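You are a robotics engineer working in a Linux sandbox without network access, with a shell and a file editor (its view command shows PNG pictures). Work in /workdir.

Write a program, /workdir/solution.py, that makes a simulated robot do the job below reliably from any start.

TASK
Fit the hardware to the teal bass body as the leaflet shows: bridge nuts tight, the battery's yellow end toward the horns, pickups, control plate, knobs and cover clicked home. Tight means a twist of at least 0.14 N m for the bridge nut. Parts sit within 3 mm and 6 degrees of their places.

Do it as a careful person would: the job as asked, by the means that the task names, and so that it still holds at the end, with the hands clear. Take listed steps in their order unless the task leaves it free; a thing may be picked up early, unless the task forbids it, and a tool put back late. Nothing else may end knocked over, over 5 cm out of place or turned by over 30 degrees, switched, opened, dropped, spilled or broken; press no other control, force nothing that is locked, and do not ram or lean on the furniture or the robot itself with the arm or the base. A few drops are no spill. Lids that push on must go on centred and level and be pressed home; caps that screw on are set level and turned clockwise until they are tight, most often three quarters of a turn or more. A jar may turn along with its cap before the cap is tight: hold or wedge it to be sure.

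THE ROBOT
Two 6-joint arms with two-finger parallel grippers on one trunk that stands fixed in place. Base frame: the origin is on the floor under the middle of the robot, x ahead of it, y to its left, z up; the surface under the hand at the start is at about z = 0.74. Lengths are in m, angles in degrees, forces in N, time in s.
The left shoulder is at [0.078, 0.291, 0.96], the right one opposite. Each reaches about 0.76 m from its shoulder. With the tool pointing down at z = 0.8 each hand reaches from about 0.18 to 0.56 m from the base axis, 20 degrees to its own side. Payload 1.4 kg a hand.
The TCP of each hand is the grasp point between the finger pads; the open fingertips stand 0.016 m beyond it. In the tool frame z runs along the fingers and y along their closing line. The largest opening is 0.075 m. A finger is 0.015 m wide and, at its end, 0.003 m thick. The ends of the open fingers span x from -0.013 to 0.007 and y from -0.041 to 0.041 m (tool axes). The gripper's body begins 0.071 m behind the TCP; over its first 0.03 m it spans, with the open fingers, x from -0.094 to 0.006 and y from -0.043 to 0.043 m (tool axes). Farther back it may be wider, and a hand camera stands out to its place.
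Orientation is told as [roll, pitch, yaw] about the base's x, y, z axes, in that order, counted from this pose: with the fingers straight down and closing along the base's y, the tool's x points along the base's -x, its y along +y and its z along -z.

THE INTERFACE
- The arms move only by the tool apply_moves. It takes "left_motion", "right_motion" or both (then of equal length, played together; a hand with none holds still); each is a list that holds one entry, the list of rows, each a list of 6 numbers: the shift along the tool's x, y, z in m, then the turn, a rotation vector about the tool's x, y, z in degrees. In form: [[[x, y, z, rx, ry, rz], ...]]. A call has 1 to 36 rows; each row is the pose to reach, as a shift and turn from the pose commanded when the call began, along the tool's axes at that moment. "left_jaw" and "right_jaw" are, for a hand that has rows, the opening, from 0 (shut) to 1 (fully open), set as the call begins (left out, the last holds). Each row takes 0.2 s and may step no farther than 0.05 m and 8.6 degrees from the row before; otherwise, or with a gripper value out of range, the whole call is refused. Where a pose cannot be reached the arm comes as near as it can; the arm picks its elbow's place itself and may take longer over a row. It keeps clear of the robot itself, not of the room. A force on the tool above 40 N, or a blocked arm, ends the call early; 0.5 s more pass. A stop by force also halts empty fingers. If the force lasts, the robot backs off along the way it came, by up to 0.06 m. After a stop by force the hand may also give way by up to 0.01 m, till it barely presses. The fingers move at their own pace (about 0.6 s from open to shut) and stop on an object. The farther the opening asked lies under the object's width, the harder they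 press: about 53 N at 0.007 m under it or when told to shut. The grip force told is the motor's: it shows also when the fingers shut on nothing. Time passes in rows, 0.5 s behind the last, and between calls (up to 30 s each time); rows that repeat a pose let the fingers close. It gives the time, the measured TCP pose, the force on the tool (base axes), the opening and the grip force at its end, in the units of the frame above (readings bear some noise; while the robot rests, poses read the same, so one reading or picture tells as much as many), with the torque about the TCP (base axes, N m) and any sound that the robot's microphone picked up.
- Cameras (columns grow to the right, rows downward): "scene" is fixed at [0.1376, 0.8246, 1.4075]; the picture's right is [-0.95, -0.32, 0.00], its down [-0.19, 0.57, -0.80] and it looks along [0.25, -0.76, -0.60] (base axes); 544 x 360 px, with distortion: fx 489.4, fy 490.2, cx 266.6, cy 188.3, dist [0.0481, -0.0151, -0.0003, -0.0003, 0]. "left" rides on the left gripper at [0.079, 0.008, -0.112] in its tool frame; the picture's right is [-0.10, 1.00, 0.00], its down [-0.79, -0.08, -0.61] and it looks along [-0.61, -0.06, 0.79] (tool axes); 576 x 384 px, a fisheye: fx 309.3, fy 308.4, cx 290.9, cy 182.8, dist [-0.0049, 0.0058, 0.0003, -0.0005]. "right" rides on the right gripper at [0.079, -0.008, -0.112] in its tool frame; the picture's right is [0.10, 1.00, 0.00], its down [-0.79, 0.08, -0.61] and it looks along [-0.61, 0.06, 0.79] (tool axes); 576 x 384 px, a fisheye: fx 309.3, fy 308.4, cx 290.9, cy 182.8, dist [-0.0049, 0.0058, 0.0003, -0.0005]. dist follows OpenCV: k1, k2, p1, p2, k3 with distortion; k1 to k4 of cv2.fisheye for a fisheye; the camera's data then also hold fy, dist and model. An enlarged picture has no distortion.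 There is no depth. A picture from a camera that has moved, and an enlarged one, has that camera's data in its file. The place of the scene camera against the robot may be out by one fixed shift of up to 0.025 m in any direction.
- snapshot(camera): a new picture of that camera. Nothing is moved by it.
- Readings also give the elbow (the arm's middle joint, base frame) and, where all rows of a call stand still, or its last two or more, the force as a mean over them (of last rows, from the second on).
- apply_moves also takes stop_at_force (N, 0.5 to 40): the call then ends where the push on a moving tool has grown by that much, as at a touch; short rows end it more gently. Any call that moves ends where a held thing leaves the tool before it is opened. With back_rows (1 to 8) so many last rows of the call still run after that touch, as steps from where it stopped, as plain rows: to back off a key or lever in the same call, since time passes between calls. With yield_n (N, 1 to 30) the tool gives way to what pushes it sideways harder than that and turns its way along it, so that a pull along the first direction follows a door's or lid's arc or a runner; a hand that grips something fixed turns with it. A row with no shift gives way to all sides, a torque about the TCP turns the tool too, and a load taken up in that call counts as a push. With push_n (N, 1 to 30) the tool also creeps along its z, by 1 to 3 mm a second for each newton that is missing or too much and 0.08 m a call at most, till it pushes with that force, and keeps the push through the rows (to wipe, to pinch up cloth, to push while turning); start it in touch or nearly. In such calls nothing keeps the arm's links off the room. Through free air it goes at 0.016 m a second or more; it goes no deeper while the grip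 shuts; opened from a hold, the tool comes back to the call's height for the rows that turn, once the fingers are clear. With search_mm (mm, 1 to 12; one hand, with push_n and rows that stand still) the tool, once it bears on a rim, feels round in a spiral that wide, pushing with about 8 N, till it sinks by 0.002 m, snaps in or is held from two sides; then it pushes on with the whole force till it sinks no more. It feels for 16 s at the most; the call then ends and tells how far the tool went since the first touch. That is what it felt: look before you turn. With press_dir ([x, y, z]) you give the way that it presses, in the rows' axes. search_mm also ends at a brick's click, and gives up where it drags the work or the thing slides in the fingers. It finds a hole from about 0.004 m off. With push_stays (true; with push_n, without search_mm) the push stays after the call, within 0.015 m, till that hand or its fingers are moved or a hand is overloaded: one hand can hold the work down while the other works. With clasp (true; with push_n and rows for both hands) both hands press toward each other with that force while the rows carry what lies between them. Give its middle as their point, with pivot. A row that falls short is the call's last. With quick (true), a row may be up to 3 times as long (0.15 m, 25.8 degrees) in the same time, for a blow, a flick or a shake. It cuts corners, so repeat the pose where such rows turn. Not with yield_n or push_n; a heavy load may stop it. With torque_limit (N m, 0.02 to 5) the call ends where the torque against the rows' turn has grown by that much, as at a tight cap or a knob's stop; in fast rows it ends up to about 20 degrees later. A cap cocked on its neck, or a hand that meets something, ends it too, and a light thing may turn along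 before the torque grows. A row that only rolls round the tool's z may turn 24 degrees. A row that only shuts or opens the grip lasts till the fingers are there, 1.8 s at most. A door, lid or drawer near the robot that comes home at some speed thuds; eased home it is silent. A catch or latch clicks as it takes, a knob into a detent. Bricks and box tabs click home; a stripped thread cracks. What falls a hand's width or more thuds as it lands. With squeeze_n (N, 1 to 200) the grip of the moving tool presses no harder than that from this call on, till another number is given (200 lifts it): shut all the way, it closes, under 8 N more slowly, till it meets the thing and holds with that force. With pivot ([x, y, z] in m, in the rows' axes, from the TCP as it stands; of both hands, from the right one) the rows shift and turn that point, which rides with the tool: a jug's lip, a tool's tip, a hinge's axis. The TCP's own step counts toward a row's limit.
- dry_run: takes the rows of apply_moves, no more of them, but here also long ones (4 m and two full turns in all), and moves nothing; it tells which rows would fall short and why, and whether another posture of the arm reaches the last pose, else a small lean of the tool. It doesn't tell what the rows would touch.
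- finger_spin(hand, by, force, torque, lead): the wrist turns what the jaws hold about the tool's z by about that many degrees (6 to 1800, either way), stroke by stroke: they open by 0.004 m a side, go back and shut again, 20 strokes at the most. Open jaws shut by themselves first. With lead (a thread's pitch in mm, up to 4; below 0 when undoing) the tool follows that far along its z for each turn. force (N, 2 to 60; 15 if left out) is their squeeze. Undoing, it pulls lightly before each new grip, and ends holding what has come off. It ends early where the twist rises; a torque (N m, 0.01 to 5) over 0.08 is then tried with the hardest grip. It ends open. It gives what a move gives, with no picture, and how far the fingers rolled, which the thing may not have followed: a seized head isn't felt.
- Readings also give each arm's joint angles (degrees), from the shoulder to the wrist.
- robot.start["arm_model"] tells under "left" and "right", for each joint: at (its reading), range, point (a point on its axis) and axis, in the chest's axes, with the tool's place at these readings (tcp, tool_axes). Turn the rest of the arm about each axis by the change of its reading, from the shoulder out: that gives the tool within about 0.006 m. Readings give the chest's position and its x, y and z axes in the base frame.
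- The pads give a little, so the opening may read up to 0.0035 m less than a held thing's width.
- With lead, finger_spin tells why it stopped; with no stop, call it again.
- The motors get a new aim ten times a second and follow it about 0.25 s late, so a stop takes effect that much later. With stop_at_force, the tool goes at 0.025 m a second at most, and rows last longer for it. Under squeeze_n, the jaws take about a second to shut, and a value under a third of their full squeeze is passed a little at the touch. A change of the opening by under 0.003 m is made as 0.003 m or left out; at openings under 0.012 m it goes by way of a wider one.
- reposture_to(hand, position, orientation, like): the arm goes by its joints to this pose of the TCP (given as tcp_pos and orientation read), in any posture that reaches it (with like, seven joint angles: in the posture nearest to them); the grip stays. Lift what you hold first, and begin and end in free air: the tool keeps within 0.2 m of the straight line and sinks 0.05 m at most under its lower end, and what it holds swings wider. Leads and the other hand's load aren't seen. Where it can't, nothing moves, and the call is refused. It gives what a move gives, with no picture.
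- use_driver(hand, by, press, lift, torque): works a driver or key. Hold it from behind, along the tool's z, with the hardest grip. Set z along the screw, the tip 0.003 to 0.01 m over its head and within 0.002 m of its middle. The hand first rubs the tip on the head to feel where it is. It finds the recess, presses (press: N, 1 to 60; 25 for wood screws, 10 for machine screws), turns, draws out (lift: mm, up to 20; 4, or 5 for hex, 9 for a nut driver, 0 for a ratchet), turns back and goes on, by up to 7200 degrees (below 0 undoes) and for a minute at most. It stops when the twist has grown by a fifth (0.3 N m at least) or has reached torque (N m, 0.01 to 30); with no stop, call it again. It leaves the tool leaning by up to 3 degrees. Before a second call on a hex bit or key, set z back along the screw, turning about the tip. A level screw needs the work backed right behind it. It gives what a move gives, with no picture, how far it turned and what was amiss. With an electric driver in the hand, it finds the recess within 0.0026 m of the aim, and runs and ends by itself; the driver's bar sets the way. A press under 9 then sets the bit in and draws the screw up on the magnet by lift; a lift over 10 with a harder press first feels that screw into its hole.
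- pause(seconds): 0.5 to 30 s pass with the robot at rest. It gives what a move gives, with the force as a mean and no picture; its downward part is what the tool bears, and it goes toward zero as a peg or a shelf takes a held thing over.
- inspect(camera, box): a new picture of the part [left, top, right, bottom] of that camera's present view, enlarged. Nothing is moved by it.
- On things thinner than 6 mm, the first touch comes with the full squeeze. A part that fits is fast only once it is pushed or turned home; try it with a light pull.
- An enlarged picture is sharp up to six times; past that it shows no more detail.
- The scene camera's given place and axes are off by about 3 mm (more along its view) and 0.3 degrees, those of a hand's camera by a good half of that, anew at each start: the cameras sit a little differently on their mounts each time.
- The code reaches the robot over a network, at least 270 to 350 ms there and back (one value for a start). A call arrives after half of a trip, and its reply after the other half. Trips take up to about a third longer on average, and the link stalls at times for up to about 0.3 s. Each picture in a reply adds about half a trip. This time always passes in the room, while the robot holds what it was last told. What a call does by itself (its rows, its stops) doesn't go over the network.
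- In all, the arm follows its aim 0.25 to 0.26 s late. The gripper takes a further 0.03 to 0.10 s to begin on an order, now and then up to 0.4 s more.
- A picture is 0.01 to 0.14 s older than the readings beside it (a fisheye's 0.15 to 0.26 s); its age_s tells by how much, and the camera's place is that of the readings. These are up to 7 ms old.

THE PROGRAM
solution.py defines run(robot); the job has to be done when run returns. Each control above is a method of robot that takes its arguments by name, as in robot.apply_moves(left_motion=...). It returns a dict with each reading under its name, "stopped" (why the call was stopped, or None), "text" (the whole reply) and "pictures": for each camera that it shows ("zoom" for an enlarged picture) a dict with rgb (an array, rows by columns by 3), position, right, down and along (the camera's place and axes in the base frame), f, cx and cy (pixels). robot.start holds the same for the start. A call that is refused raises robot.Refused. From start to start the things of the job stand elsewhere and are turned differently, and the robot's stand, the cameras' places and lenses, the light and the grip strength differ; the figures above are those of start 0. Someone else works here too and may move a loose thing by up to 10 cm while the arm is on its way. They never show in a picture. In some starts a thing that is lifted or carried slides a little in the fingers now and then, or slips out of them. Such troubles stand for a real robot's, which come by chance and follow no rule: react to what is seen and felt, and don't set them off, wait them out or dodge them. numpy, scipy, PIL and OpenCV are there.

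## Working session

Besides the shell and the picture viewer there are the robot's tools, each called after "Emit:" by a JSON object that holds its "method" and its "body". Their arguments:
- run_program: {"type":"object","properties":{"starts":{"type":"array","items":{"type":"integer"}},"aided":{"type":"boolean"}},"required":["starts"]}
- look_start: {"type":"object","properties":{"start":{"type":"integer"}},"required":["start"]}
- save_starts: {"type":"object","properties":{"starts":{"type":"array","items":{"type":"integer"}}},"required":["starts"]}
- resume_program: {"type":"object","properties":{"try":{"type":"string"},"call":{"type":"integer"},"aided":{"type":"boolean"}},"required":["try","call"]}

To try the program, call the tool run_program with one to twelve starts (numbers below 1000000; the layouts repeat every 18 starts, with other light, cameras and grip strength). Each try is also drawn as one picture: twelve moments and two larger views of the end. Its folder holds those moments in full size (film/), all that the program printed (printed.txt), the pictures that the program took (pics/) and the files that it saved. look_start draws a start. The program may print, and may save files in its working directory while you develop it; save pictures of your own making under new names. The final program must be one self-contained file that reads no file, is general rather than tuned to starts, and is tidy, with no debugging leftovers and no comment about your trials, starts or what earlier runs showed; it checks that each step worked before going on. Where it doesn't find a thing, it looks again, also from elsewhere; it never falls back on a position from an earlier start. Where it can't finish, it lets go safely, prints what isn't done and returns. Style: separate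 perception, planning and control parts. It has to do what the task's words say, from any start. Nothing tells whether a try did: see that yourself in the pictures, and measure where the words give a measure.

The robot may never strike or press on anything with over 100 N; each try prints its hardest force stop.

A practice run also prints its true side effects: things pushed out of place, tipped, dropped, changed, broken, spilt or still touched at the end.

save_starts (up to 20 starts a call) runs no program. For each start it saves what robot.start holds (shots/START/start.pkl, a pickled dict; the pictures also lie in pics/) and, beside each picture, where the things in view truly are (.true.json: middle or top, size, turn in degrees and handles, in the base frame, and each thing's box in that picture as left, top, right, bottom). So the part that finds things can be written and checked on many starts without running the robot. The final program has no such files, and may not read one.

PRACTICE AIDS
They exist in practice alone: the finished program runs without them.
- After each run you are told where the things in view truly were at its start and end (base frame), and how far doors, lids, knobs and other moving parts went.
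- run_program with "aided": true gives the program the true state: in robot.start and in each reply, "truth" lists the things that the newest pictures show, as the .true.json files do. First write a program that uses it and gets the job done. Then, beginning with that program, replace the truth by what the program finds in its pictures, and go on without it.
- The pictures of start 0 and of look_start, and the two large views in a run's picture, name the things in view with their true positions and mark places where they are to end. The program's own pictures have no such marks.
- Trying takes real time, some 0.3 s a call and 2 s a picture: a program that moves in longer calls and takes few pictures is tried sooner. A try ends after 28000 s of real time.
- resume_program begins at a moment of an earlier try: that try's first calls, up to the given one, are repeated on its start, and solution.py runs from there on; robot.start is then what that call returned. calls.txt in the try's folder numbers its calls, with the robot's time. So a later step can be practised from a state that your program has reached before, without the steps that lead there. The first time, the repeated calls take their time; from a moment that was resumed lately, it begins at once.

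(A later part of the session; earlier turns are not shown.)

```bash
cd /workdir && cat src/60_terrain.py src/00_head.py
```

```text
# ======================================================================================
# Planning: room for the arm
# ======================================================================================

def from_platform(points):
    """How far each point is from the robot's platform."""
    box = PLATFORM.solids[0].corners
    return np.linalg.norm(points - np.clip(points, box.min(0), box.max(0)), axis=-1)


def near_overhang(points, radius):
    """Which points are within that radius of the platform's front, which overhangs the table."""
    near = np.abs(points[..., 0] - PLATFORM_FRONT + 0.01) < 0.01 + radius
    near[near] = from_platform(points[near]) < radius
    return near


class Terrain:
    """The height of what stands in each cell of the workplace, and tool poses that fared ill."""

    GRID = Grid(0.002)

    def __init__(self, heights, shunned=()):
        self.heights, self.shunned, self.cache = heights, shunned, {}

    @classmethod
    def flat(cls, height):
        return cls(np.full(cls.GRID.shape, height, np.float32))

    @classmethod
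    def around(cls, mat, body, brink):
        """The table, the mat, the leaflet, the robot's platform and the bare body."""
        ground = cls.flat(TABLE_TOP).plus([(MAT, mat), (LEAFLET, mat), (SURROUNDINGS, mat),
                                           (PLATFORM_CORE, np.eye(4))])
        off_table = cls.GRID.points(0)[..., 0] < brink - 0.004
        ground.heights[off_table & (ground.heights < MAT_TOP)] = 0.6
        along = unit(np.gradient(BODY_OUTLINE, axis=0))
        outline = BODY_OUTLINE + BODY_FILLET * along[:, ::-1] * [1, -1]
        for points, depth in [(outline, 0)] + [(c, 0.01) for c in CAVITIES + [NECK_POCKET]]:
            cls.GRID.fill(ground.heights, apply(body, layers(points, 0) * MM), body[2, 3] - depth)
        return ground.plus([(BODY, body)])

    def plus(self, placed):
        """This terrain with some shapes standing in it."""
        heights, grid = self.heights.copy(), self.GRID
        for shape, pose in placed:
            for solid in shape.solids:
                corners, pad = apply(pose, solid.corners), solid.radius + grid.cell
                (x0, y0), (x1, y1) = (grid.index(p) for p in (corners.min(0) - pad,
                                                              corners.max(0) + pad))
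                places = grid.place(np.stack(np.mgrid[x0:x1 + 1, y0:y1 + 1], -1))
                planes = solid.planes @ inverse(pose)
                rise = np.where(np.abs(planes[:, 2]) < 1e-6, 1e-6, planes[:, 2])
                spare = 0.4 * grid.cell * np.linalg.norm(planes[:, :2], axis=1)
                levels = (spare - planes[:, 3] - places @ planes[:, :2].T) / rise
                top = np.where(rise > 0, levels, np.inf).min(-1)
                inside = top >= np.where(rise < 0, levels, -np.inf).max(-1)
                patch = heights[x0:x1 + 1, y0:y1 + 1]
                patch[inside] = np.maximum(patch, top)[inside]
        return Terrain(heights, self.shunned)

    def height(self, points, radius=0.0):
        """The greatest height within that radius of each point."""
        cells = round(radius / self.GRID.cell)
        if cells not in self.cache:
            pool = 1 if cells < 5 else 2 if cells < 12 else 4
            heights = cv2.dilate(self.heights, np.ones((pool, pool), np.uint8), anchor=(0, 0))
            disc = cv2.getStructuringElement(cv2.MORPH_ELLIPSE, (2 * (cells // pool) + 1,) * 2)
            self.cache[cells] = (Grid(pool * self.GRID.cell),
                                 cv2.dilate(heights[::pool, ::pool], disc))
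        grid, heights = self.cache[cells]
        return heights[grid.index(points)]

    def clears(self, points, radius, rise=None):
        """Whether all points of each set keep that far from the terrain, sideways and upward."""
        above = points[..., 2] - self.height(points, radius) > (radius if rise is None else rise)
        return (above & ~near_overhang(points, radius)).all(-1)

    def hides(self, eyes, points, margin=0.0):
        """Whether the terrain stands in the way from an eye to a point; tall things count wider."""
        share = np.linspace(0.17, 0.95, 26)[:, None] ** 2
        way = points[..., None, :] + (eyes - points)[..., None, :] * share
        wide = self.height(way, 0.006)
        heights = np.where(wide > BODY_TOP + 0.05, wide, self.height(way))
        return ((way[..., 2] < heights + margin - 0.002) | near_overhang(way, 0.005)).any(-1)

    def level_room(self, height):
        """For each cell, how far the ground around it stays level at that height."""
        even = (np.abs(self.heights - height) < 0.001).astype(np.uint8)
        return cv2.distanceTransform(even, cv2.DIST_L2, 5) * self.GRID.cell


def dotted(corners, spacing):
    """Points along a line through these corners (mm)."""
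    return MM * np.vstack([np.linspace(a, b, 2 + int(np.linalg.norm(np.subtract(b, a)) / spacing))
                           for a, b in zip(corners, corners[1:])])


FINGER_END = np.vstack([dotted([(7, top, -10), (7, tip, 16), (-7, tip, 16), (-25, top, -10)], 4)
                        for tip, top in ((0, 0), (2.4, 6.8))]
                       + [dotted([(0, 3, 12), (-9, 6.8, -10)], 5)])
FINGER_ROOT = np.vstack([dotted([(7, y2, -60), (7, y1, -27), (7, y0, -12), (-27, y0, -12),
                                 (-41, y1, -27), (-70, y2, -41), (-95, y2, -44)], 9)
                         for y0, y1, y2 in ((0, 1, 3), (7, 13.5, 24))])
HAND_BLOCK = np.vstack([dotted([(7, 45, z), (7, -45, z), (-95, -45, z), (-95, 45, z), (7, 45, z)],
                               14) for z in (-60, -82)])
CAMERA_STALK = dotted([(85, 0, -121), (0, 0, -125)], 20)
HAND_MOTOR = dotted([(-44, 0, -105), (-44, 0, -180)], 25)
FINGER_GUARD = dotted([(7, 2, 14), (7, 5, -10), (6, 25, -55), (6, 25, -70), (-92, 25, -70),
                       (-92, 25, -55), (-25, 5, -10), (-7, 2, 14)], 6)
CAMERA_GUARD = apply(shift(0.085, 0, -0.125) @ turn(Y, -37.6),
                     np.array(list(product((-1, 0, 1), repeat=3))) * (15, 9, 11) * MM)


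def finger_points(tools, points, opening):
    half = np.asarray(opening, float).reshape(-1, 1, 1) / 2 * tools[:, None, :3, 1]
    return np.concatenate([apply(tools, points) + half,
                           apply(tools, points * [1, -1, 1]) - half], 1)


def hand_fits(terrain, tools, opening, margin=0.0):
    """Whether the hand is clear at each of these poses; the fingertips may come very near."""
    opening = np.broadcast_to(opening, len(tools))
    fits = np.ones(len(tools), bool)
    for points, on_finger, radius, rise in (
            (CAMERA_STALK, False, 0.02, 0.02), (HAND_MOTOR, False, 0.038, 0.035),
            (FINGER_END, True, 0.002, 0.0012), (FINGER_ROOT, True, 0.006, 0.004),
            (HAND_BLOCK, False, 0.008, 0.006)):
        placed = (finger_points(tools[fits], points, opening[fits]) if on_finger
                  else apply(tools[fits], points))
        fits[fits] = terrain.clears(placed, radius + margin, rise + margin)
    return fits


def allowed(arm, q, opening, margin=0.0):
    """Whether the robot, which goes by its readings, lets the hand so near to its own body."""
    tools = arm.ideal.forward(arm.reading(q))
    hand = np.concatenate([finger_points(tools, FINGER_GUARD, np.maximum(opening, 0.034)),
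                           apply(tools, CAMERA_GUARD + 0.008 * arm.side * Y)], 1)
    aside, above = np.linalg.norm((hand - arm.base)[..., :2], axis=2), hand[..., 2] - 1.0
    from_column = np.hypot((aside - 0.068).clip(0), above.clip(0))
    return np.minimum(from_platform(hand), from_column).min(1) > 0.005 + margin


def arm_fits(terrain, arm, q, opening, margin=0.0, load=None, slack=2):
    """Whether the arm can stand at each of these true angles, clear of everything."""
    fits = arm.slack(q) > slack
    elbow, wrist, palm, tools = arm.links(q[fits])
    share = np.linspace(0, 1, 6)[:, None]
    fore = wrist[:, None, :3, 3] * (1 - share) + elbow[:, None, :3, 3] * share
    motor = apply(palm, np.array([(-0.065, 0, 0), (-0.03, 0, 0), (0, 0, -0.035)]))
    free = terrain.clears(np.concatenate([fore, motor], 1), 0.038 + margin)
    upper = elbow[:, None, :3, 3] * share + arm.base * (1 - share)
    outliers = apply(tools, np.array([CAMERA_STALK[0], (0, 0, 0), (-0.09, 0, -0.06)]))
    free &= np.linalg.norm(upper[:, :, None] - outliers[:, None], axis=-1).min((1, 2)) > 0.08
    if load is not None:
        free &= terrain.clears(apply(tools, load), 0.004 + margin, margin)
    opening = np.broadcast_to(opening, len(q))
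    free[free] = hand_fits(terrain, tools[free], opening[fits][free], margin)
    fits[fits] = free
    fits[fits] = allowed(arm, q[fits], opening[fits], min(margin / 3, 0.004))
    return fits


def can_press(arm, tools, points, force=27):
    """Whether the robot would let its arm aim far enough beyond each pose to press that hard."""
    q = arm.pressing(tools, points, force)
    return (arm.slack(q) > 2) & allowed(arm, q, 0.04, 0.002)


def between(first, last, step=2.0):
    return np.linspace(first, last, 2 + int(np.abs(last - first).max() / step))


def plan_route(terrain, arm, start, goal, opening, load=None, margin=0.012):
    """Angles by which the arm passes from start to goal; near a tight end it may come closer."""
    def fits(q, margin):
        return arm_fits(terrain, arm, q, opening, margin, load, -9).all()

    ends = np.array([start, goal])
    rooms = [next((room for room in (margin, margin / 2) if fits(end[None], room)), 0)
             for end in ends]

    def free(first, last):
        q = between(first, last, 1.2)
        away = np.abs(q - ends[:, None]).max(2)
        nearest, away = away.argmin(0), away.min(0)
        return fits(q[away > 8], margin) and all(
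            fits(q[(nearest == k) & (away <= 8) & (away > (0 if room else 2))], 0.6 * room)
            for k, room in enumerate(rooms))

    if free(start, goal):
        return [start, goal]
    rng = np.random.default_rng(0)
    stops = []
    for end, q in zip(arm.forward(ends), ends):
        inward = unit((arm.base - end[:3, 3]) * [1, 1, 0])
        moves = np.array([up * Z + back * inward for up in (0.03, 0.06, 0.1, 0.15)
                          for back in (0, 0.05, -0.05)])
        moves = np.vstack([moves, -np.outer((0.04, 0.08), end[:3, 2])])
        raised = arm.solve(shift(moves) @ end)
        stops.append([q] + [r for r in raised[arm_fits(terrain, arm, raised, opening, margin, load)]
                            if free(q, r)])
    ways = [[start, a, b, goal] for a in stops[0] for b in stops[1]]
    for spread in (0, 15, 30):
        if spread:
            ways = [[start, a, (a + b) / 2 + rng.normal([0, -10, 0, 0, 0, 0], spread), b, goal]
                    for a, b in ([some[rng.integers(len(some))] for some in stops]
                                 for _ in range(120))]
        for way in sorted(ways, key=lambda way: np.linalg.norm(np.diff(way, axis=0), axis=1).sum()):
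            if all(free(a, b) for a, b in zip(way[1:-2], way[2:-1])):
                return way
    return None


def travel(first, last):
    return np.abs((last - first) * [1, 1, 1, 0.7, 0.7, 0.4]).max(-1) / 100


def in_sight(terrain, arm, lens, q, targets):
    """Which targets the open hand's camera shows at each of these angles, and the rays to it.

    The lens is a view of that camera, placed in the tool's frame.
    """
    tools = arm.forward(q)
    pixels = lens.project(apply(inverse(tools), targets))
    shown = ((pixels > 12) & (pixels < lens.size - 12)).all(-1)
    column, row = np.clip(pixels, 0, lens.size - 1).astype(int).transpose(2, 0, 1)
    eyes = apply(tools, lens.eye[None])
    return shown & lens.clear()[row, column] & ~terrain.hides(eyes, targets[None]), eyes - targets


def sight_options(terrain, arm, lens, targets, distances, margin, rng, count=2500):
    """Random postures that aim the hand's camera at the targets, and what each shows of them."""
    aims = targets[rng.integers(len(targets), size=(3, count))].mean(0)
    lean = turn(Z, rng.uniform(0, 360, count)) @ turn(X, 50 * np.sqrt(rng.random(count)))
    aside = turn(Y, rng.normal(0, 8, count)) @ turn(X, rng.uniform(-20, -6, count))
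    cameras = (shift(aims) @ lean @ shift(0, 0, rng.uniform(*distances, count)) @ DOWN
               @ turn(Z, rng.uniform(0, 360, count)) @ aside)
    q = arm.solve(cameras @ inverse(lens.pose))
    q = q[(arm.slack(q) > 6) & arm_fits(terrain, arm, q, OPEN, margin)][:400]
    return q, *in_sight(terrain, arm, lens, q, targets)


def vantage(terrain, arm, lens, q, targets, rng):
    """If the targets are hidden at these angles, the nearest ones at which they show."""
    if terrain.hides(apply(arm.forward(q), lens.eye), targets).mean() < 0.2:
        return None
    tries = q + rng.normal(size=(8000, 6)) * rng.uniform(2, 20, (8000, 1))
    tries = tries[(arm.slack(tries) > 4) & arm_fits(terrain, arm, tries, OPEN, 0.012)]
    shown, rays = in_sight(terrain, arm, lens, tries, targets)
    costs = (np.linalg.norm(tries - q, axis=1) + 150 * (1 - shown.mean(1))
             + 200 * np.linalg.norm(rays[:, 0], axis=1))
    return tries[costs.argmin()] if len(tries) else None


"""Fit the hardware to the teal bass body, in the order of the leaflet.

The file has these parts: geometry, models (arm, hand, body, hardware), perception, planning,
control and the job itself. Lengths are in m and angles in degrees unless a name says otherwise;
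the drawings of the models are in mm.
"""
from contextlib import suppress
from copy import copy
from dataclasses import dataclass, field, replace
from functools import cache, cached_property
from itertools import product

import cv2
import numpy as np
from scipy.interpolate import CubicSpline
from scipy.optimize import least_squares
from scipy.spatial import ConvexHull, cKDTree
from scipy.spatial.transform import Rotation

MM = 0.001
HANDS = ("left", "right")


class Trouble(Exception):
    """A step did not work out; the message says what was seen or felt."""
```

```bash
cd /workdir && cat src/50_views.py src/54_body.py
```

```text
# ======================================================================================
# Perception: pictures, and fitting shapes to their edges
# ======================================================================================

class View:
    """A picture with its lens, the camera's place and the things known to block its sight."""

    def __init__(self, picture):
        self.rgb = np.asarray(picture["rgb"])
        self.size = np.array(self.rgb.shape[1::-1])
        u, _, v = np.linalg.svd(np.array([picture[k] for k in ("right", "down", "along")], float))
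        self.pose = frame(*(u @ v), picture["position"])
        self.focal = np.array([picture["f"], picture.get("fy", picture["f"])], float)
        self.centre = np.array([picture["cx"], picture["cy"]], float)
        self.lens, self.dist = picture.get("model"), np.array(picture.get("dist", []), float)
        self.hand = self.read = self.local = None
        self.blockers = []
        self.white = np.ones(3)
        self.cache = {}

    @property
    def eye(self):
        return self.pose[:3, 3]

    def _pixels(self, local):
        x, y, z, k = local[..., 0], local[..., 1], local[..., 2], self.dist
        if self.lens == "fisheye":
            r = np.hypot(x, y) + 1e-12
            t = np.arctan2(r, z)
            gain = t * np.polyval(np.r_[k[::-1], 1], t * t) / r
            return np.stack([x * gain, y * gain], -1) * self.focal + self.centre
        x, y = x / np.maximum(z, 1e-4), y / np.maximum(z, 1e-4)
        if self.lens:
            r = np.minimum(x * x + y * y, 1.5)
            gain = 1 + r * (k[0] + r * (k[1] + r * k[4]))
            x, y = (x * gain + 2 * k[2] * x * y + k[3] * (r + 2 * x * x),
                    y * gain + 2 * k[3] * x * y + k[2] * (r + 2 * y * y))
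        return np.stack([x, y], -1) * self.focal + self.centre

    def project(self, points):
        return self._pixels((np.asarray(points, float) - self.eye) @ self.pose[:3, :3])

    def rays(self, pixels):
        """Directions (base axes) in which these pixels look."""
        flat = (np.asarray(pixels, float) - self.centre) / self.focal
        guess = flat.copy()
        for _ in range(5):
            r = np.linalg.norm(guess, axis=-1, keepdims=True) + 1e-12
            local = np.concatenate([guess * np.sin(r) / r, np.cos(r)] if self.lens == "fisheye"
                                   else [guess, np.ones_like(r)], -1)
            guess += flat - (self._pixels(local) - self.centre) / self.focal
        return unit(local) @ self.pose[:3, :3].T

    def ground(self, pixels, height):
        """Where these pixels lie on the level at that height."""
        rays = self.rays(pixels)
        return self.eye + rays * (height - self.eye[2]) / np.minimum(rays[..., 2:], -0.05)

    def scale(self, point):
        """Pixels per metre at that point."""
        local = apply(inverse(self.pose), point)
        depth = np.linalg.norm(local) if self.lens == "fisheye" else max(local[2], 0.02)
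        return self.focal[0] / depth

    def shows(self, points, border=3, blockers=()):
        pixels = self.project(points)
        seen = ((pixels > border) & (pixels < self.size - 1 - border)).all(-1)
        mine = [(shape, self.pose @ pose, 1.5 * MM) for shape, pose in self.blockers]
        for shape, pose, margin in mine + list(blockers):
            if seen.any():
                back = inverse(pose)
                seen[seen] = ~shape.hides(apply(back, self.eye), apply(back, points[seen]), margin)
        return seen

    def clear(self):
        """The pixels that the camera's own hand does not cover."""
        if "clear" not in self.cache:
            columns, rows = (np.arange(1.5, n, 4) for n in self.size)
            far = self.eye + self.rays(np.stack(np.meshgrid(columns, rows), -1).reshape(-1, 2))
            mask = self.shows(far, 0).reshape(len(rows), -1).astype(np.uint8)
            mask = cv2.erode(mask, np.ones((3, 3), np.uint8))
            self.cache["clear"] = cv2.resize(mask, tuple(self.size.tolist())) > 0
        return self.cache["clear"]

    def balance(self, white):
        self.white, self.cache = white, {}

    def smooth(self, octave):
        """The picture in balanced colours, blurred for steps of 2 ** octave pixels."""
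        if octave not in self.cache:
            image = self.rgb.astype(np.float32) * (self.white.mean() / self.white).astype("f")
            self.cache[octave] = cv2.GaussianBlur(image, (0, 0), 0.55 * 2 ** octave)
        return self.cache[octave]


def sample(image, pixels):
    flat = np.asarray(pixels, np.float32).reshape(-1, 2)
    count = len(flat)
    flat = np.vstack([flat, np.zeros((256 - count % 256, 2), np.float32)]).reshape(-1, 256, 2)
    values = cv2.remap(image, flat, None, cv2.INTER_LINEAR, borderMode=cv2.BORDER_REPLICATE)
    return values.reshape((-1,) + image.shape[2:])[:count].reshape(
        np.shape(pixels)[:-1] + image.shape[2:])


@dataclass
class Match:
    """Edges of a picture found across the edges of a shape: three for each sample."""
    pixels: np.ndarray
    normal: np.ndarray
    slope: np.ndarray
    offset: np.ndarray
    strength: np.ndarray
    weight: np.ndarray
    grain: float


def match_edges(view, shape, pose, span, pivot, blockers=()):
    """Search the picture within span (m) of each edge; slope is in pixels per m and radian."""
    edges = shape.edges(apply(inverse(pose), view.eye))
    points = apply(pose, edges.points)
    keep = view.shows(points, 3, blockers)
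    if keep.sum() < 4:
        return None
    edges, points = edges[keep], points[keep]
    pixels = view.project(points)
    lens = np.stack([view.project(points + 1e-4 * axis) - pixels for axis in (X, Y, Z)], -1) / 1e-4
    scale = np.median(np.linalg.norm(lens, axis=(1, 2))) / np.sqrt(2)
    along = np.einsum("nij,nj->ni", lens, edges.along @ pose[:3, :3].T)
    length = np.linalg.norm(along, axis=1)
    along = unit(along)
    normal = along[:, ::-1] * [1, -1]
    outward = np.einsum("nij,nj->ni", lens, edges.outward @ pose[:3, :3].T)
    normal *= np.where((normal * outward).sum(1, keepdims=True) < 0, -1, 1)
    push = np.einsum("ni,nij->nj", normal, lens)
    slope = np.c_[push, np.cross(points - pivot, push)]

    reach = max(3.0, span * scale)
    octave = int(np.clip(np.log2(reach / 7), 0, 3))
    stride = 2 ** octave
    count = int(np.ceil(reach / stride))
    steps = np.arange(-count - 2, count + 3) * stride
    sideways = np.array([-1, 0, 1]) * np.clip(shape.step * scale / 3, 1, 4)
    profile = sample(view.smooth(octave), pixels[:, None, None] + steps[:, None, None]
                     * normal[:, None, None] + sideways[:, None] * along[:, None, None]).mean(2)
    change = (profile[:, 2:] - profile[:, :-2]) / 2
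    size = np.linalg.norm(change, axis=2) / np.sqrt(3)
    before, here, after = size[:, :-2], size[:, 1:-1], size[:, 2:]
    floor = 1.0 + 0.022 * profile[:, 2:-2].mean(2)
    strength = here ** 2 / (here ** 2 + floor ** 2) * (0.8 + 0.2 * here / (here + 8 * floor))
    strength *= (here >= before) & (here > after)
    strength *= np.where(np.einsum("nsc,nc->ns", change[:, 1:-1], edges.contrast) < 0, 0.15, 1)
    fine = 0.5 * (before - after) / np.minimum(before - 2 * here + after, -1e-6)
    offset = steps[2:-2] + stride * np.clip(fine, -0.5, 0.5)
    best = np.argsort(-strength * np.exp(-0.5 * (offset / reach) ** 2), 1)[:, :3]
    weight = edges.weight * np.minimum(length / scale, 1)
    return Match(pixels, normal, slope, np.take_along_axis(offset, best, 1),
                 np.take_along_axis(strength, best, 1), weight,
                 max(0.6 * stride, 0.12 * MM * scale))


@dataclass
class Fit:
    """A fitted pose, the share of its edges that the pictures bear out, and how sure it is."""
    pose: np.ndarray
    support: float = 0.0
    length: float = 0.0
    information: np.ndarray = field(default_factory=lambda: np.zeros((6, 6)))


def doubt(position, rotation, axes=np.eye(4)):
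    """Information matrix of a pose known to so many mm and degrees along these axes."""
    sigma = np.r_[np.broadcast_to(position, 3) * MM, np.radians(np.broadcast_to(rotation, 3))]
    both = np.kron(np.eye(2), axes[:3, :3])
    return both @ np.diag(sigma ** -2.0) @ both.T


def fit_shape(shape, guess, views, prior, spans, pivot=None, blockers=(), start=None):
    """Move a shape until its edges lie on those of the pictures, searching so many mm."""
    pivot = guess[:3, 3] if pivot is None else pivot

    def placed(move):
        return shift(pivot + move[:3]) @ turn(np.degrees(move[3:])) @ shift(-pivot) @ guess

    move = np.zeros(6)
    if start is not None:
        change = start @ inverse(guess)
        move = np.r_[apply(change, pivot) - pivot, np.radians(twist(change)[3:])]
    result = Fit(placed(move))
    for span in spans:
        matches = [match_edges(view, shape, placed(move), span * MM, pivot + move[:3], blockers)
                   for view in views]
        matches = [match for match in matches if match]
        if not matches:
            return Fit(placed(move))
        slope, offset, strength, weight = (np.concatenate([getattr(m, k) for m in matches])
                                           for k in ("slope", "offset", "strength", "weight"))
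        grain = np.concatenate([np.full(len(m.weight), m.grain) for m in matches])
        wide = span * MM * np.linalg.norm(slope[:, :3], axis=1)
        step = np.zeros(6)
        for share in (0.6, 0.4, 0.25, 0.15, 0.1):
            sigma = np.maximum(share * wide, 1.3 * grain)[:, None]
            miss = offset - (slope @ step)[:, None]
            odds = strength * np.exp(-0.5 * (miss / sigma) ** 2)
            belief = odds / (odds.sum(1, keepdims=True) + 0.25)
            trust = weight / (1.5 * np.maximum(grain, 0.5 * sigma[:, 0])) ** 2
            information = (slope * (trust * belief.sum(1))[:, None]).T @ slope
            pull = slope.T @ (trust * (belief * miss).sum(1)) - prior @ (move + step)
            step += np.linalg.solve(information + prior, pull)
        move += step
        miss = (offset - (slope @ step)[:, None]) / (2 * grain[:, None])
        borne = (strength * np.exp(-0.5 * miss ** 2)).max(1)
        result = Fit(placed(move), borne @ weight / weight.sum(), weight.sum() * shape.step,
                     information)
    return result


def fit_part(kind, guess, view, prior, spans, pivot, blockers=()):
    """Fit a part to one view, which tells its distance only as well as it shows its size."""
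    ray = apply(guess, kind.middle) - view.eye
    unsure = np.r_[ray, 0, 0, 0] * MM / kind.size
    wider = np.linalg.inv(np.linalg.inv(prior) + np.outer(unsure, unsure))
    fit = fit_shape(kind.shape, guess, [view], wider, spans, pivot, blockers)
    change = fit.pose @ inverse(guess)
    move = np.r_[apply(change, pivot) - pivot, np.radians(twist(change)[3:])]
    return replace(fit, pose=shift(-unsure[:3] * (unsure @ wider @ move)) @ fit.pose)


# ======================================================================================
# Perception: the bass body, and the arms' errors as measured against it
# ======================================================================================

class Grid:
    """Square cells over the workplace; rows run along the base's x."""

    LOW, HIGH = np.array([-0.3, -0.9]), np.array([1.1, 0.9])

    def __init__(self, cell):
        self.cell = cell
        self.shape = tuple(np.round((self.HIGH - self.LOW) / cell).astype(int))

    def place(self, index):
        return self.LOW + (np.asarray(index) + 0.5) * self.cell

    def index(self, points):
        cells = ((points[..., :2] - self.LOW) / self.cell).astype(int)
        return tuple(np.clip(cells[..., k], 0, self.shape[k] - 1) for k in (0, 1))

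    def points(self, height):
        places = self.place(np.stack(np.indices(self.shape), -1))
        return np.concatenate([places, np.full(self.shape + (1,), height)], -1)

    def fill(self, image, outline, value):
        cells = (outline[:, :2] - self.LOW) / self.cell - 0.5
        cv2.fillPoly(image, [np.round(cells[:, ::-1] * 16).astype(np.int32)], value, shift=4)

    def lay_out(self, view, image, height):
        """An image of that view spread over the level at this height; zero where unseen."""
        points = self.points(height)
        ahead = (points - view.eye) @ view.pose[:3, 2] > 0.03
        pixels = np.where(ahead[..., None], view.project(points), -9).astype(np.float32)
        return cv2.remap(image.astype(np.float32), pixels, None, cv2.INTER_LINEAR)


class Assembly:
    """The edges of the body and of the parts placed in it, as seen from about one point."""

    def __init__(self, placed, eye):
        self.step, pieces, placed = BODY.step, [], [(BODY, np.eye(4))] + placed
        for shape, pose in placed:
            edges, axes = shape.edges(apply(inverse(pose), eye)), pose[:3, :3].T
            edges = Edges(apply(pose, edges.points), edges.along @ axes, edges.outward @ axes,
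                          edges.weight * shape.step / self.step, edges.contrast)
            for other, place in placed + [(BODY_BLOCK, np.eye(4))] * (shape is not BODY):
                if place is not pose:
                    back, margin = inverse(place), (1 if shape is BODY else -0.3) * MM
                    edges = edges[~other.hides(apply(back, eye), apply(back, edges.points), margin)]
            pieces.append(vars(edges).values())
        self.shown = Edges(*map(np.concatenate, zip(*pieces)))

    def edges(self, _):
        return self.shown


def fit_assembly(view, body, placed, pivot, blockers):
    """The body with its parts near a point. It is tried from all round, as many edges run alike."""
    whole, fits = Assembly(placed, apply(inverse(body), view.eye)), []
    for ring in ([(0, 0), *circle(0.009, sides=6)], circle(0.02, sides=12)):
        fits += [fit_shape(whole, body, [view], doubt((2, 2, 1.5), 0.3), (3.5, 2.5, 1.5, 1, 0.7),
                           pivot, blockers, start) for start in shift(layers(ring, 0)) @ body]
        best = max(fits, key=lambda fit: fit.support)
        if best.support > 0.45:
            break
    return best


def teal(view):
    red, green, blue = np.moveaxis(view.smooth(0) + 8, -1, 0)
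    return (green > 1.15 * red) & (blue > 1.1 * red) & (blue < 1.25 * green) & (green > 40)


def spot_body(views, height):
    """The level pose at which the body's outline and cavities best match the teal in view."""
    grid, half = Grid(0.005), 50
    seen = sum(grid.lay_out(view, view.clear() * (teal(view) - 0.4), height) for view in views)
    best = (0.0, None)
    for yaw in range(0, 360, 5):
        def cells(outline):
            turned = outline * MM @ turn(Z, yaw)[:2, :2].T / grid.cell + half
            return [np.round(turned[:, ::-1] * 16).astype(np.int32)]
        pattern = np.zeros((2 * half + 1,) * 2, np.float32)
        cv2.polylines(pattern, cells(BODY_OUTLINE), True, -1, 12, shift=4)
        cv2.fillPoly(pattern, cells(BODY_OUTLINE * 1.03), 1, shift=4)
        for hollow in CAVITIES + [NECK_POCKET]:
            cv2.fillPoly(pattern, cells(hollow), -1, shift=4)
        score = cv2.matchTemplate(seen, pattern, cv2.TM_CCORR)
        if score.max() > best[0]:
            x, y = grid.place(np.array(np.unravel_index(score.argmax(), score.shape)) + half)
            best = (score.max(), shift(x, y, height) @ turn(Z, yaw))
    return best[1]


def fit_body(views, guess, position, rotation, blockers=()):
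    """Fit the body from a guess that is good to so many mm and degrees."""
    spans = [span for span in (24, 16, 12, 8, 6, 4, 3, 2) if span < 3 * position] + [1.5, 1, 1]
    return fit_shape(BODY, guess, views, doubt(position, rotation), spans, blockers=blockers)


def sight_body(views, guess, position, rotation):
    """The body in these views, from the guess or else by a search; None if it is not there."""
    def trials():
        if guess is not None:
            yield fit_body(views, guess, position, rotation)
        spot = spot_body(views[:1], BODY_TOP)
        if spot is not None:
            for dx, dy in ((0, 0), (1, 1), (-1, -1), (1, -1), (-1, 1)):
                yield fit_body(views, shift(dx * 0.012, dy * 0.012, 0) @ spot, 20, 4)
    return next((fit for fit in trials() if fit.support > 0.6 and fit.length > 0.35), None)


def guess_mat(body):
    """The mat as it would lie with the body in its middle and the leaflet on the far side."""
    across = body[:3, 1] * np.sign(body[0, 1]) if abs(body[0, 1]) > 0.5 else X
    return shift(body[:3, 3] - BODY_HEIGHT * Z) @ turn(Z, heading(across))


def mat_colour(views, body):
    """The mat's colour in these views, taken all round the body."""
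    ring = apply(body, layers(BODY_OUTLINE * 1.2, -BODY_HEIGHT / MM) * MM)
    blockers = [(BODY_BLOCK, body, 0.0)]
    colours = np.vstack([sample(view.rgb, view.project(ring[view.shows(ring, 3, blockers)]))
                         for view in views]).astype(float) + 1
    warmth = colours[:, 0] / colours[:, 2]
    plain = (warmth < np.percentile(warmth, 70)) & (colours[:, 0] > 0.85 * colours[:, 1])
    return np.median(colours[plain], 0) if plain.any() else np.full(3, 128.0)


def wooden(view):
    """How much each pixel has the table's colour, from -1 for the mat's grey to 1."""
    red, green, blue = np.log(np.moveaxis(view.smooth(0), -1, 0) + 4)
    return np.clip((red - blue - 0.2) / 0.15, -1, 1) * (red > 3.8) * (red > green - 0.08)


def fit_mat(views, body):
    """The level pose at which the mat's rim and the leaflet's sides lie on the pictures."""
    guess, grid, half = guess_mat(body), Grid(0.004), 130
    seen = np.clip(sum(grid.lay_out(view, view.clear() * wooden(view), guess[2, 3])
                       for view in views), -2, 2)
    seen = np.pad(seen, half)
    near = np.linalg.norm(grid.points(0) - guess[:3, 3] * [1, 1, 0], axis=2)
    best = (-np.inf, guess)
    for yaw in heading(guess[:3, 0]) + np.arange(-10, 10.1, 1.0):
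        pattern = np.zeros((2 * half + 1,) * 2, np.float32)
        for grown, value in ((40, 1), (0, -1), (-40, 0)):
            outline = rounded(517 + grown, 771 + grown, 0, 103.5) * MM @ turn(Z, yaw)[:2, :2].T
            cells = np.round((outline[:, ::-1] / grid.cell + half) * 16).astype(np.int32)
            cv2.fillPoly(pattern, [cells], value, shift=4)
        score = np.where(near < 0.1, cv2.matchTemplate(seen, pattern, cv2.TM_CCORR), -np.inf)
        if score.max() > best[0]:
            x, y = grid.place(np.unravel_index(score.argmax(), score.shape))
            best = (score.max(), shift(x, y, guess[2, 3]) @ turn(Z, yaw))
    return fit_shape(MAT_LINES, best[1], views, doubt((5, 5, 0.1), (0.02, 0.02, 1)),
                     (6, 4, 3, 2, 2), blockers=[(BODY_BLOCK, body, 0.0)])


def find_brink(views, mat, body):
    """The base's x at which the table's bright wood ends in front of the mat."""
    xs = apply(mat, MAT.hull)[:, 0].min() - np.arange(0.006, 0.09, MM)
    points = np.stack(np.meshgrid(xs, mat[1, 3] + np.arange(-0.55, 0.55, 0.005), TABLE_TOP,
                                  indexing="ij"), -1)[:, :, 0]
    blockers = [(PLATFORM, np.eye(4), 0.012), (BODY_BLOCK, body, 0.005)]
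    drop = 0.0
    for view in views:
        light = np.log(sample(view.smooth(0), view.project(points)) + 4).mean(2)
        shown = view.shows(points.reshape(-1, 3), 3, blockers).reshape(light.shape)
        drop += (np.clip(light[:-6] - light[6:], -0.5, 0.5) * shown[:-6] * shown[6:]).sum(1)
    return xs[3 + np.argmax(drop)]


def fit_mount(views):
    """How a hand's camera truly sits, from views (in the tool's frame) of its own fingers."""
    error = np.eye(4)
    for spans in ((6, 4, 3), (2, 1.5), (1, 0.7), (0.7, 0.5)):
        prior = doubt(2.0, 0.1)
        total, pull = prior.copy(), np.zeros(6)
        for view, opening in views:
            shape = Shape([Solid((solid.corners + [0, side * opening / 2, 0]) / MM, "black")
                           for side in (1, -1) for solid in FINGER_ENDS[side].solids], step=1.5,
                          creases=0)
            fit = fit_shape(shape, np.eye(4), [view], prior, spans, start=error)
            move = twist(fit.pose) * np.repeat([1, np.pi / 180], 3)
            total += fit.information
            pull += (fit.information + prior) @ move
        error = untwist(np.linalg.solve(total, pull) * np.repeat([1, 180 / np.pi], 3))
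    return inverse(error)


WORKING = np.array([28.0, 15, 100, 65, 90, 28])


@dataclass
class Sighting:
    """The body's pose in the tool's frame, how sure that is, and what the joints read then."""
    hand: str
    joints: np.ndarray
    body: np.ndarray
    information: np.ndarray


def calibrate(kinematics, sightings, body):
    """Set both arms' errors so that all sightings agree on one level body.

    Returns the body's pose and each sighting's disagreement, in standard deviations.
    """
    play = np.linalg.inv(doubt(0.4, 0.1))
    whiten = np.array([np.linalg.cholesky(np.linalg.inv(
        4 * np.linalg.inv(s.information + doubt(50, 10)) + play)).T for s in sightings])
    joints, seen = np.array([s.joints for s in sightings]), np.array([s.body for s in sightings])

    def misses(numbers):
        pose = shift(*numbers[:2] * MM, BODY_TOP) @ turn(Z, numbers[2])
        rows, drift = np.zeros((len(sightings), 6)), []
        for hand, errors in zip(HANDS, numbers[3:].reshape(2, -1)):
            arm, mine = kinematics[hand], [s.hand == hand for s in sightings]
            arm.set_errors(errors * arm.SPREAD)
            q = np.vstack([WORKING, joints[mine]])
            tools = arm.forward(q + arm.error(q))
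            drift.append((tools[0] - arm.ideal.forward(WORKING))[:3, 3])
            if any(mine):
                placed = tools[1:] @ seen[mine]
                turned = Rotation.from_matrix(placed[:, :3, :3] @ pose[:3, :3].T).as_rotvec()
                rows[mine] = np.c_[placed[:, :3, 3] - pose[:3, 3], turned]
        return pose, np.einsum("nij,nj->ni", whiten, rows), np.ravel(drift)

    def residuals(numbers):
        _, rows, drift = misses(numbers)
        return np.r_[rows.ravel(), numbers[3:], drift / (5 * MM)]

    first = np.r_[body[:2, 3] / MM, heading(body[:3, 0]),
                  np.concatenate([kinematics[h].errors / Kinematics.SPREAD for h in HANDS])]
    best = least_squares(residuals, first, loss="soft_l1", f_scale=3, ftol=1e-3).x
    pose, rows, _ = misses(best)
    return pose, np.linalg.norm(rows, axis=1)
```

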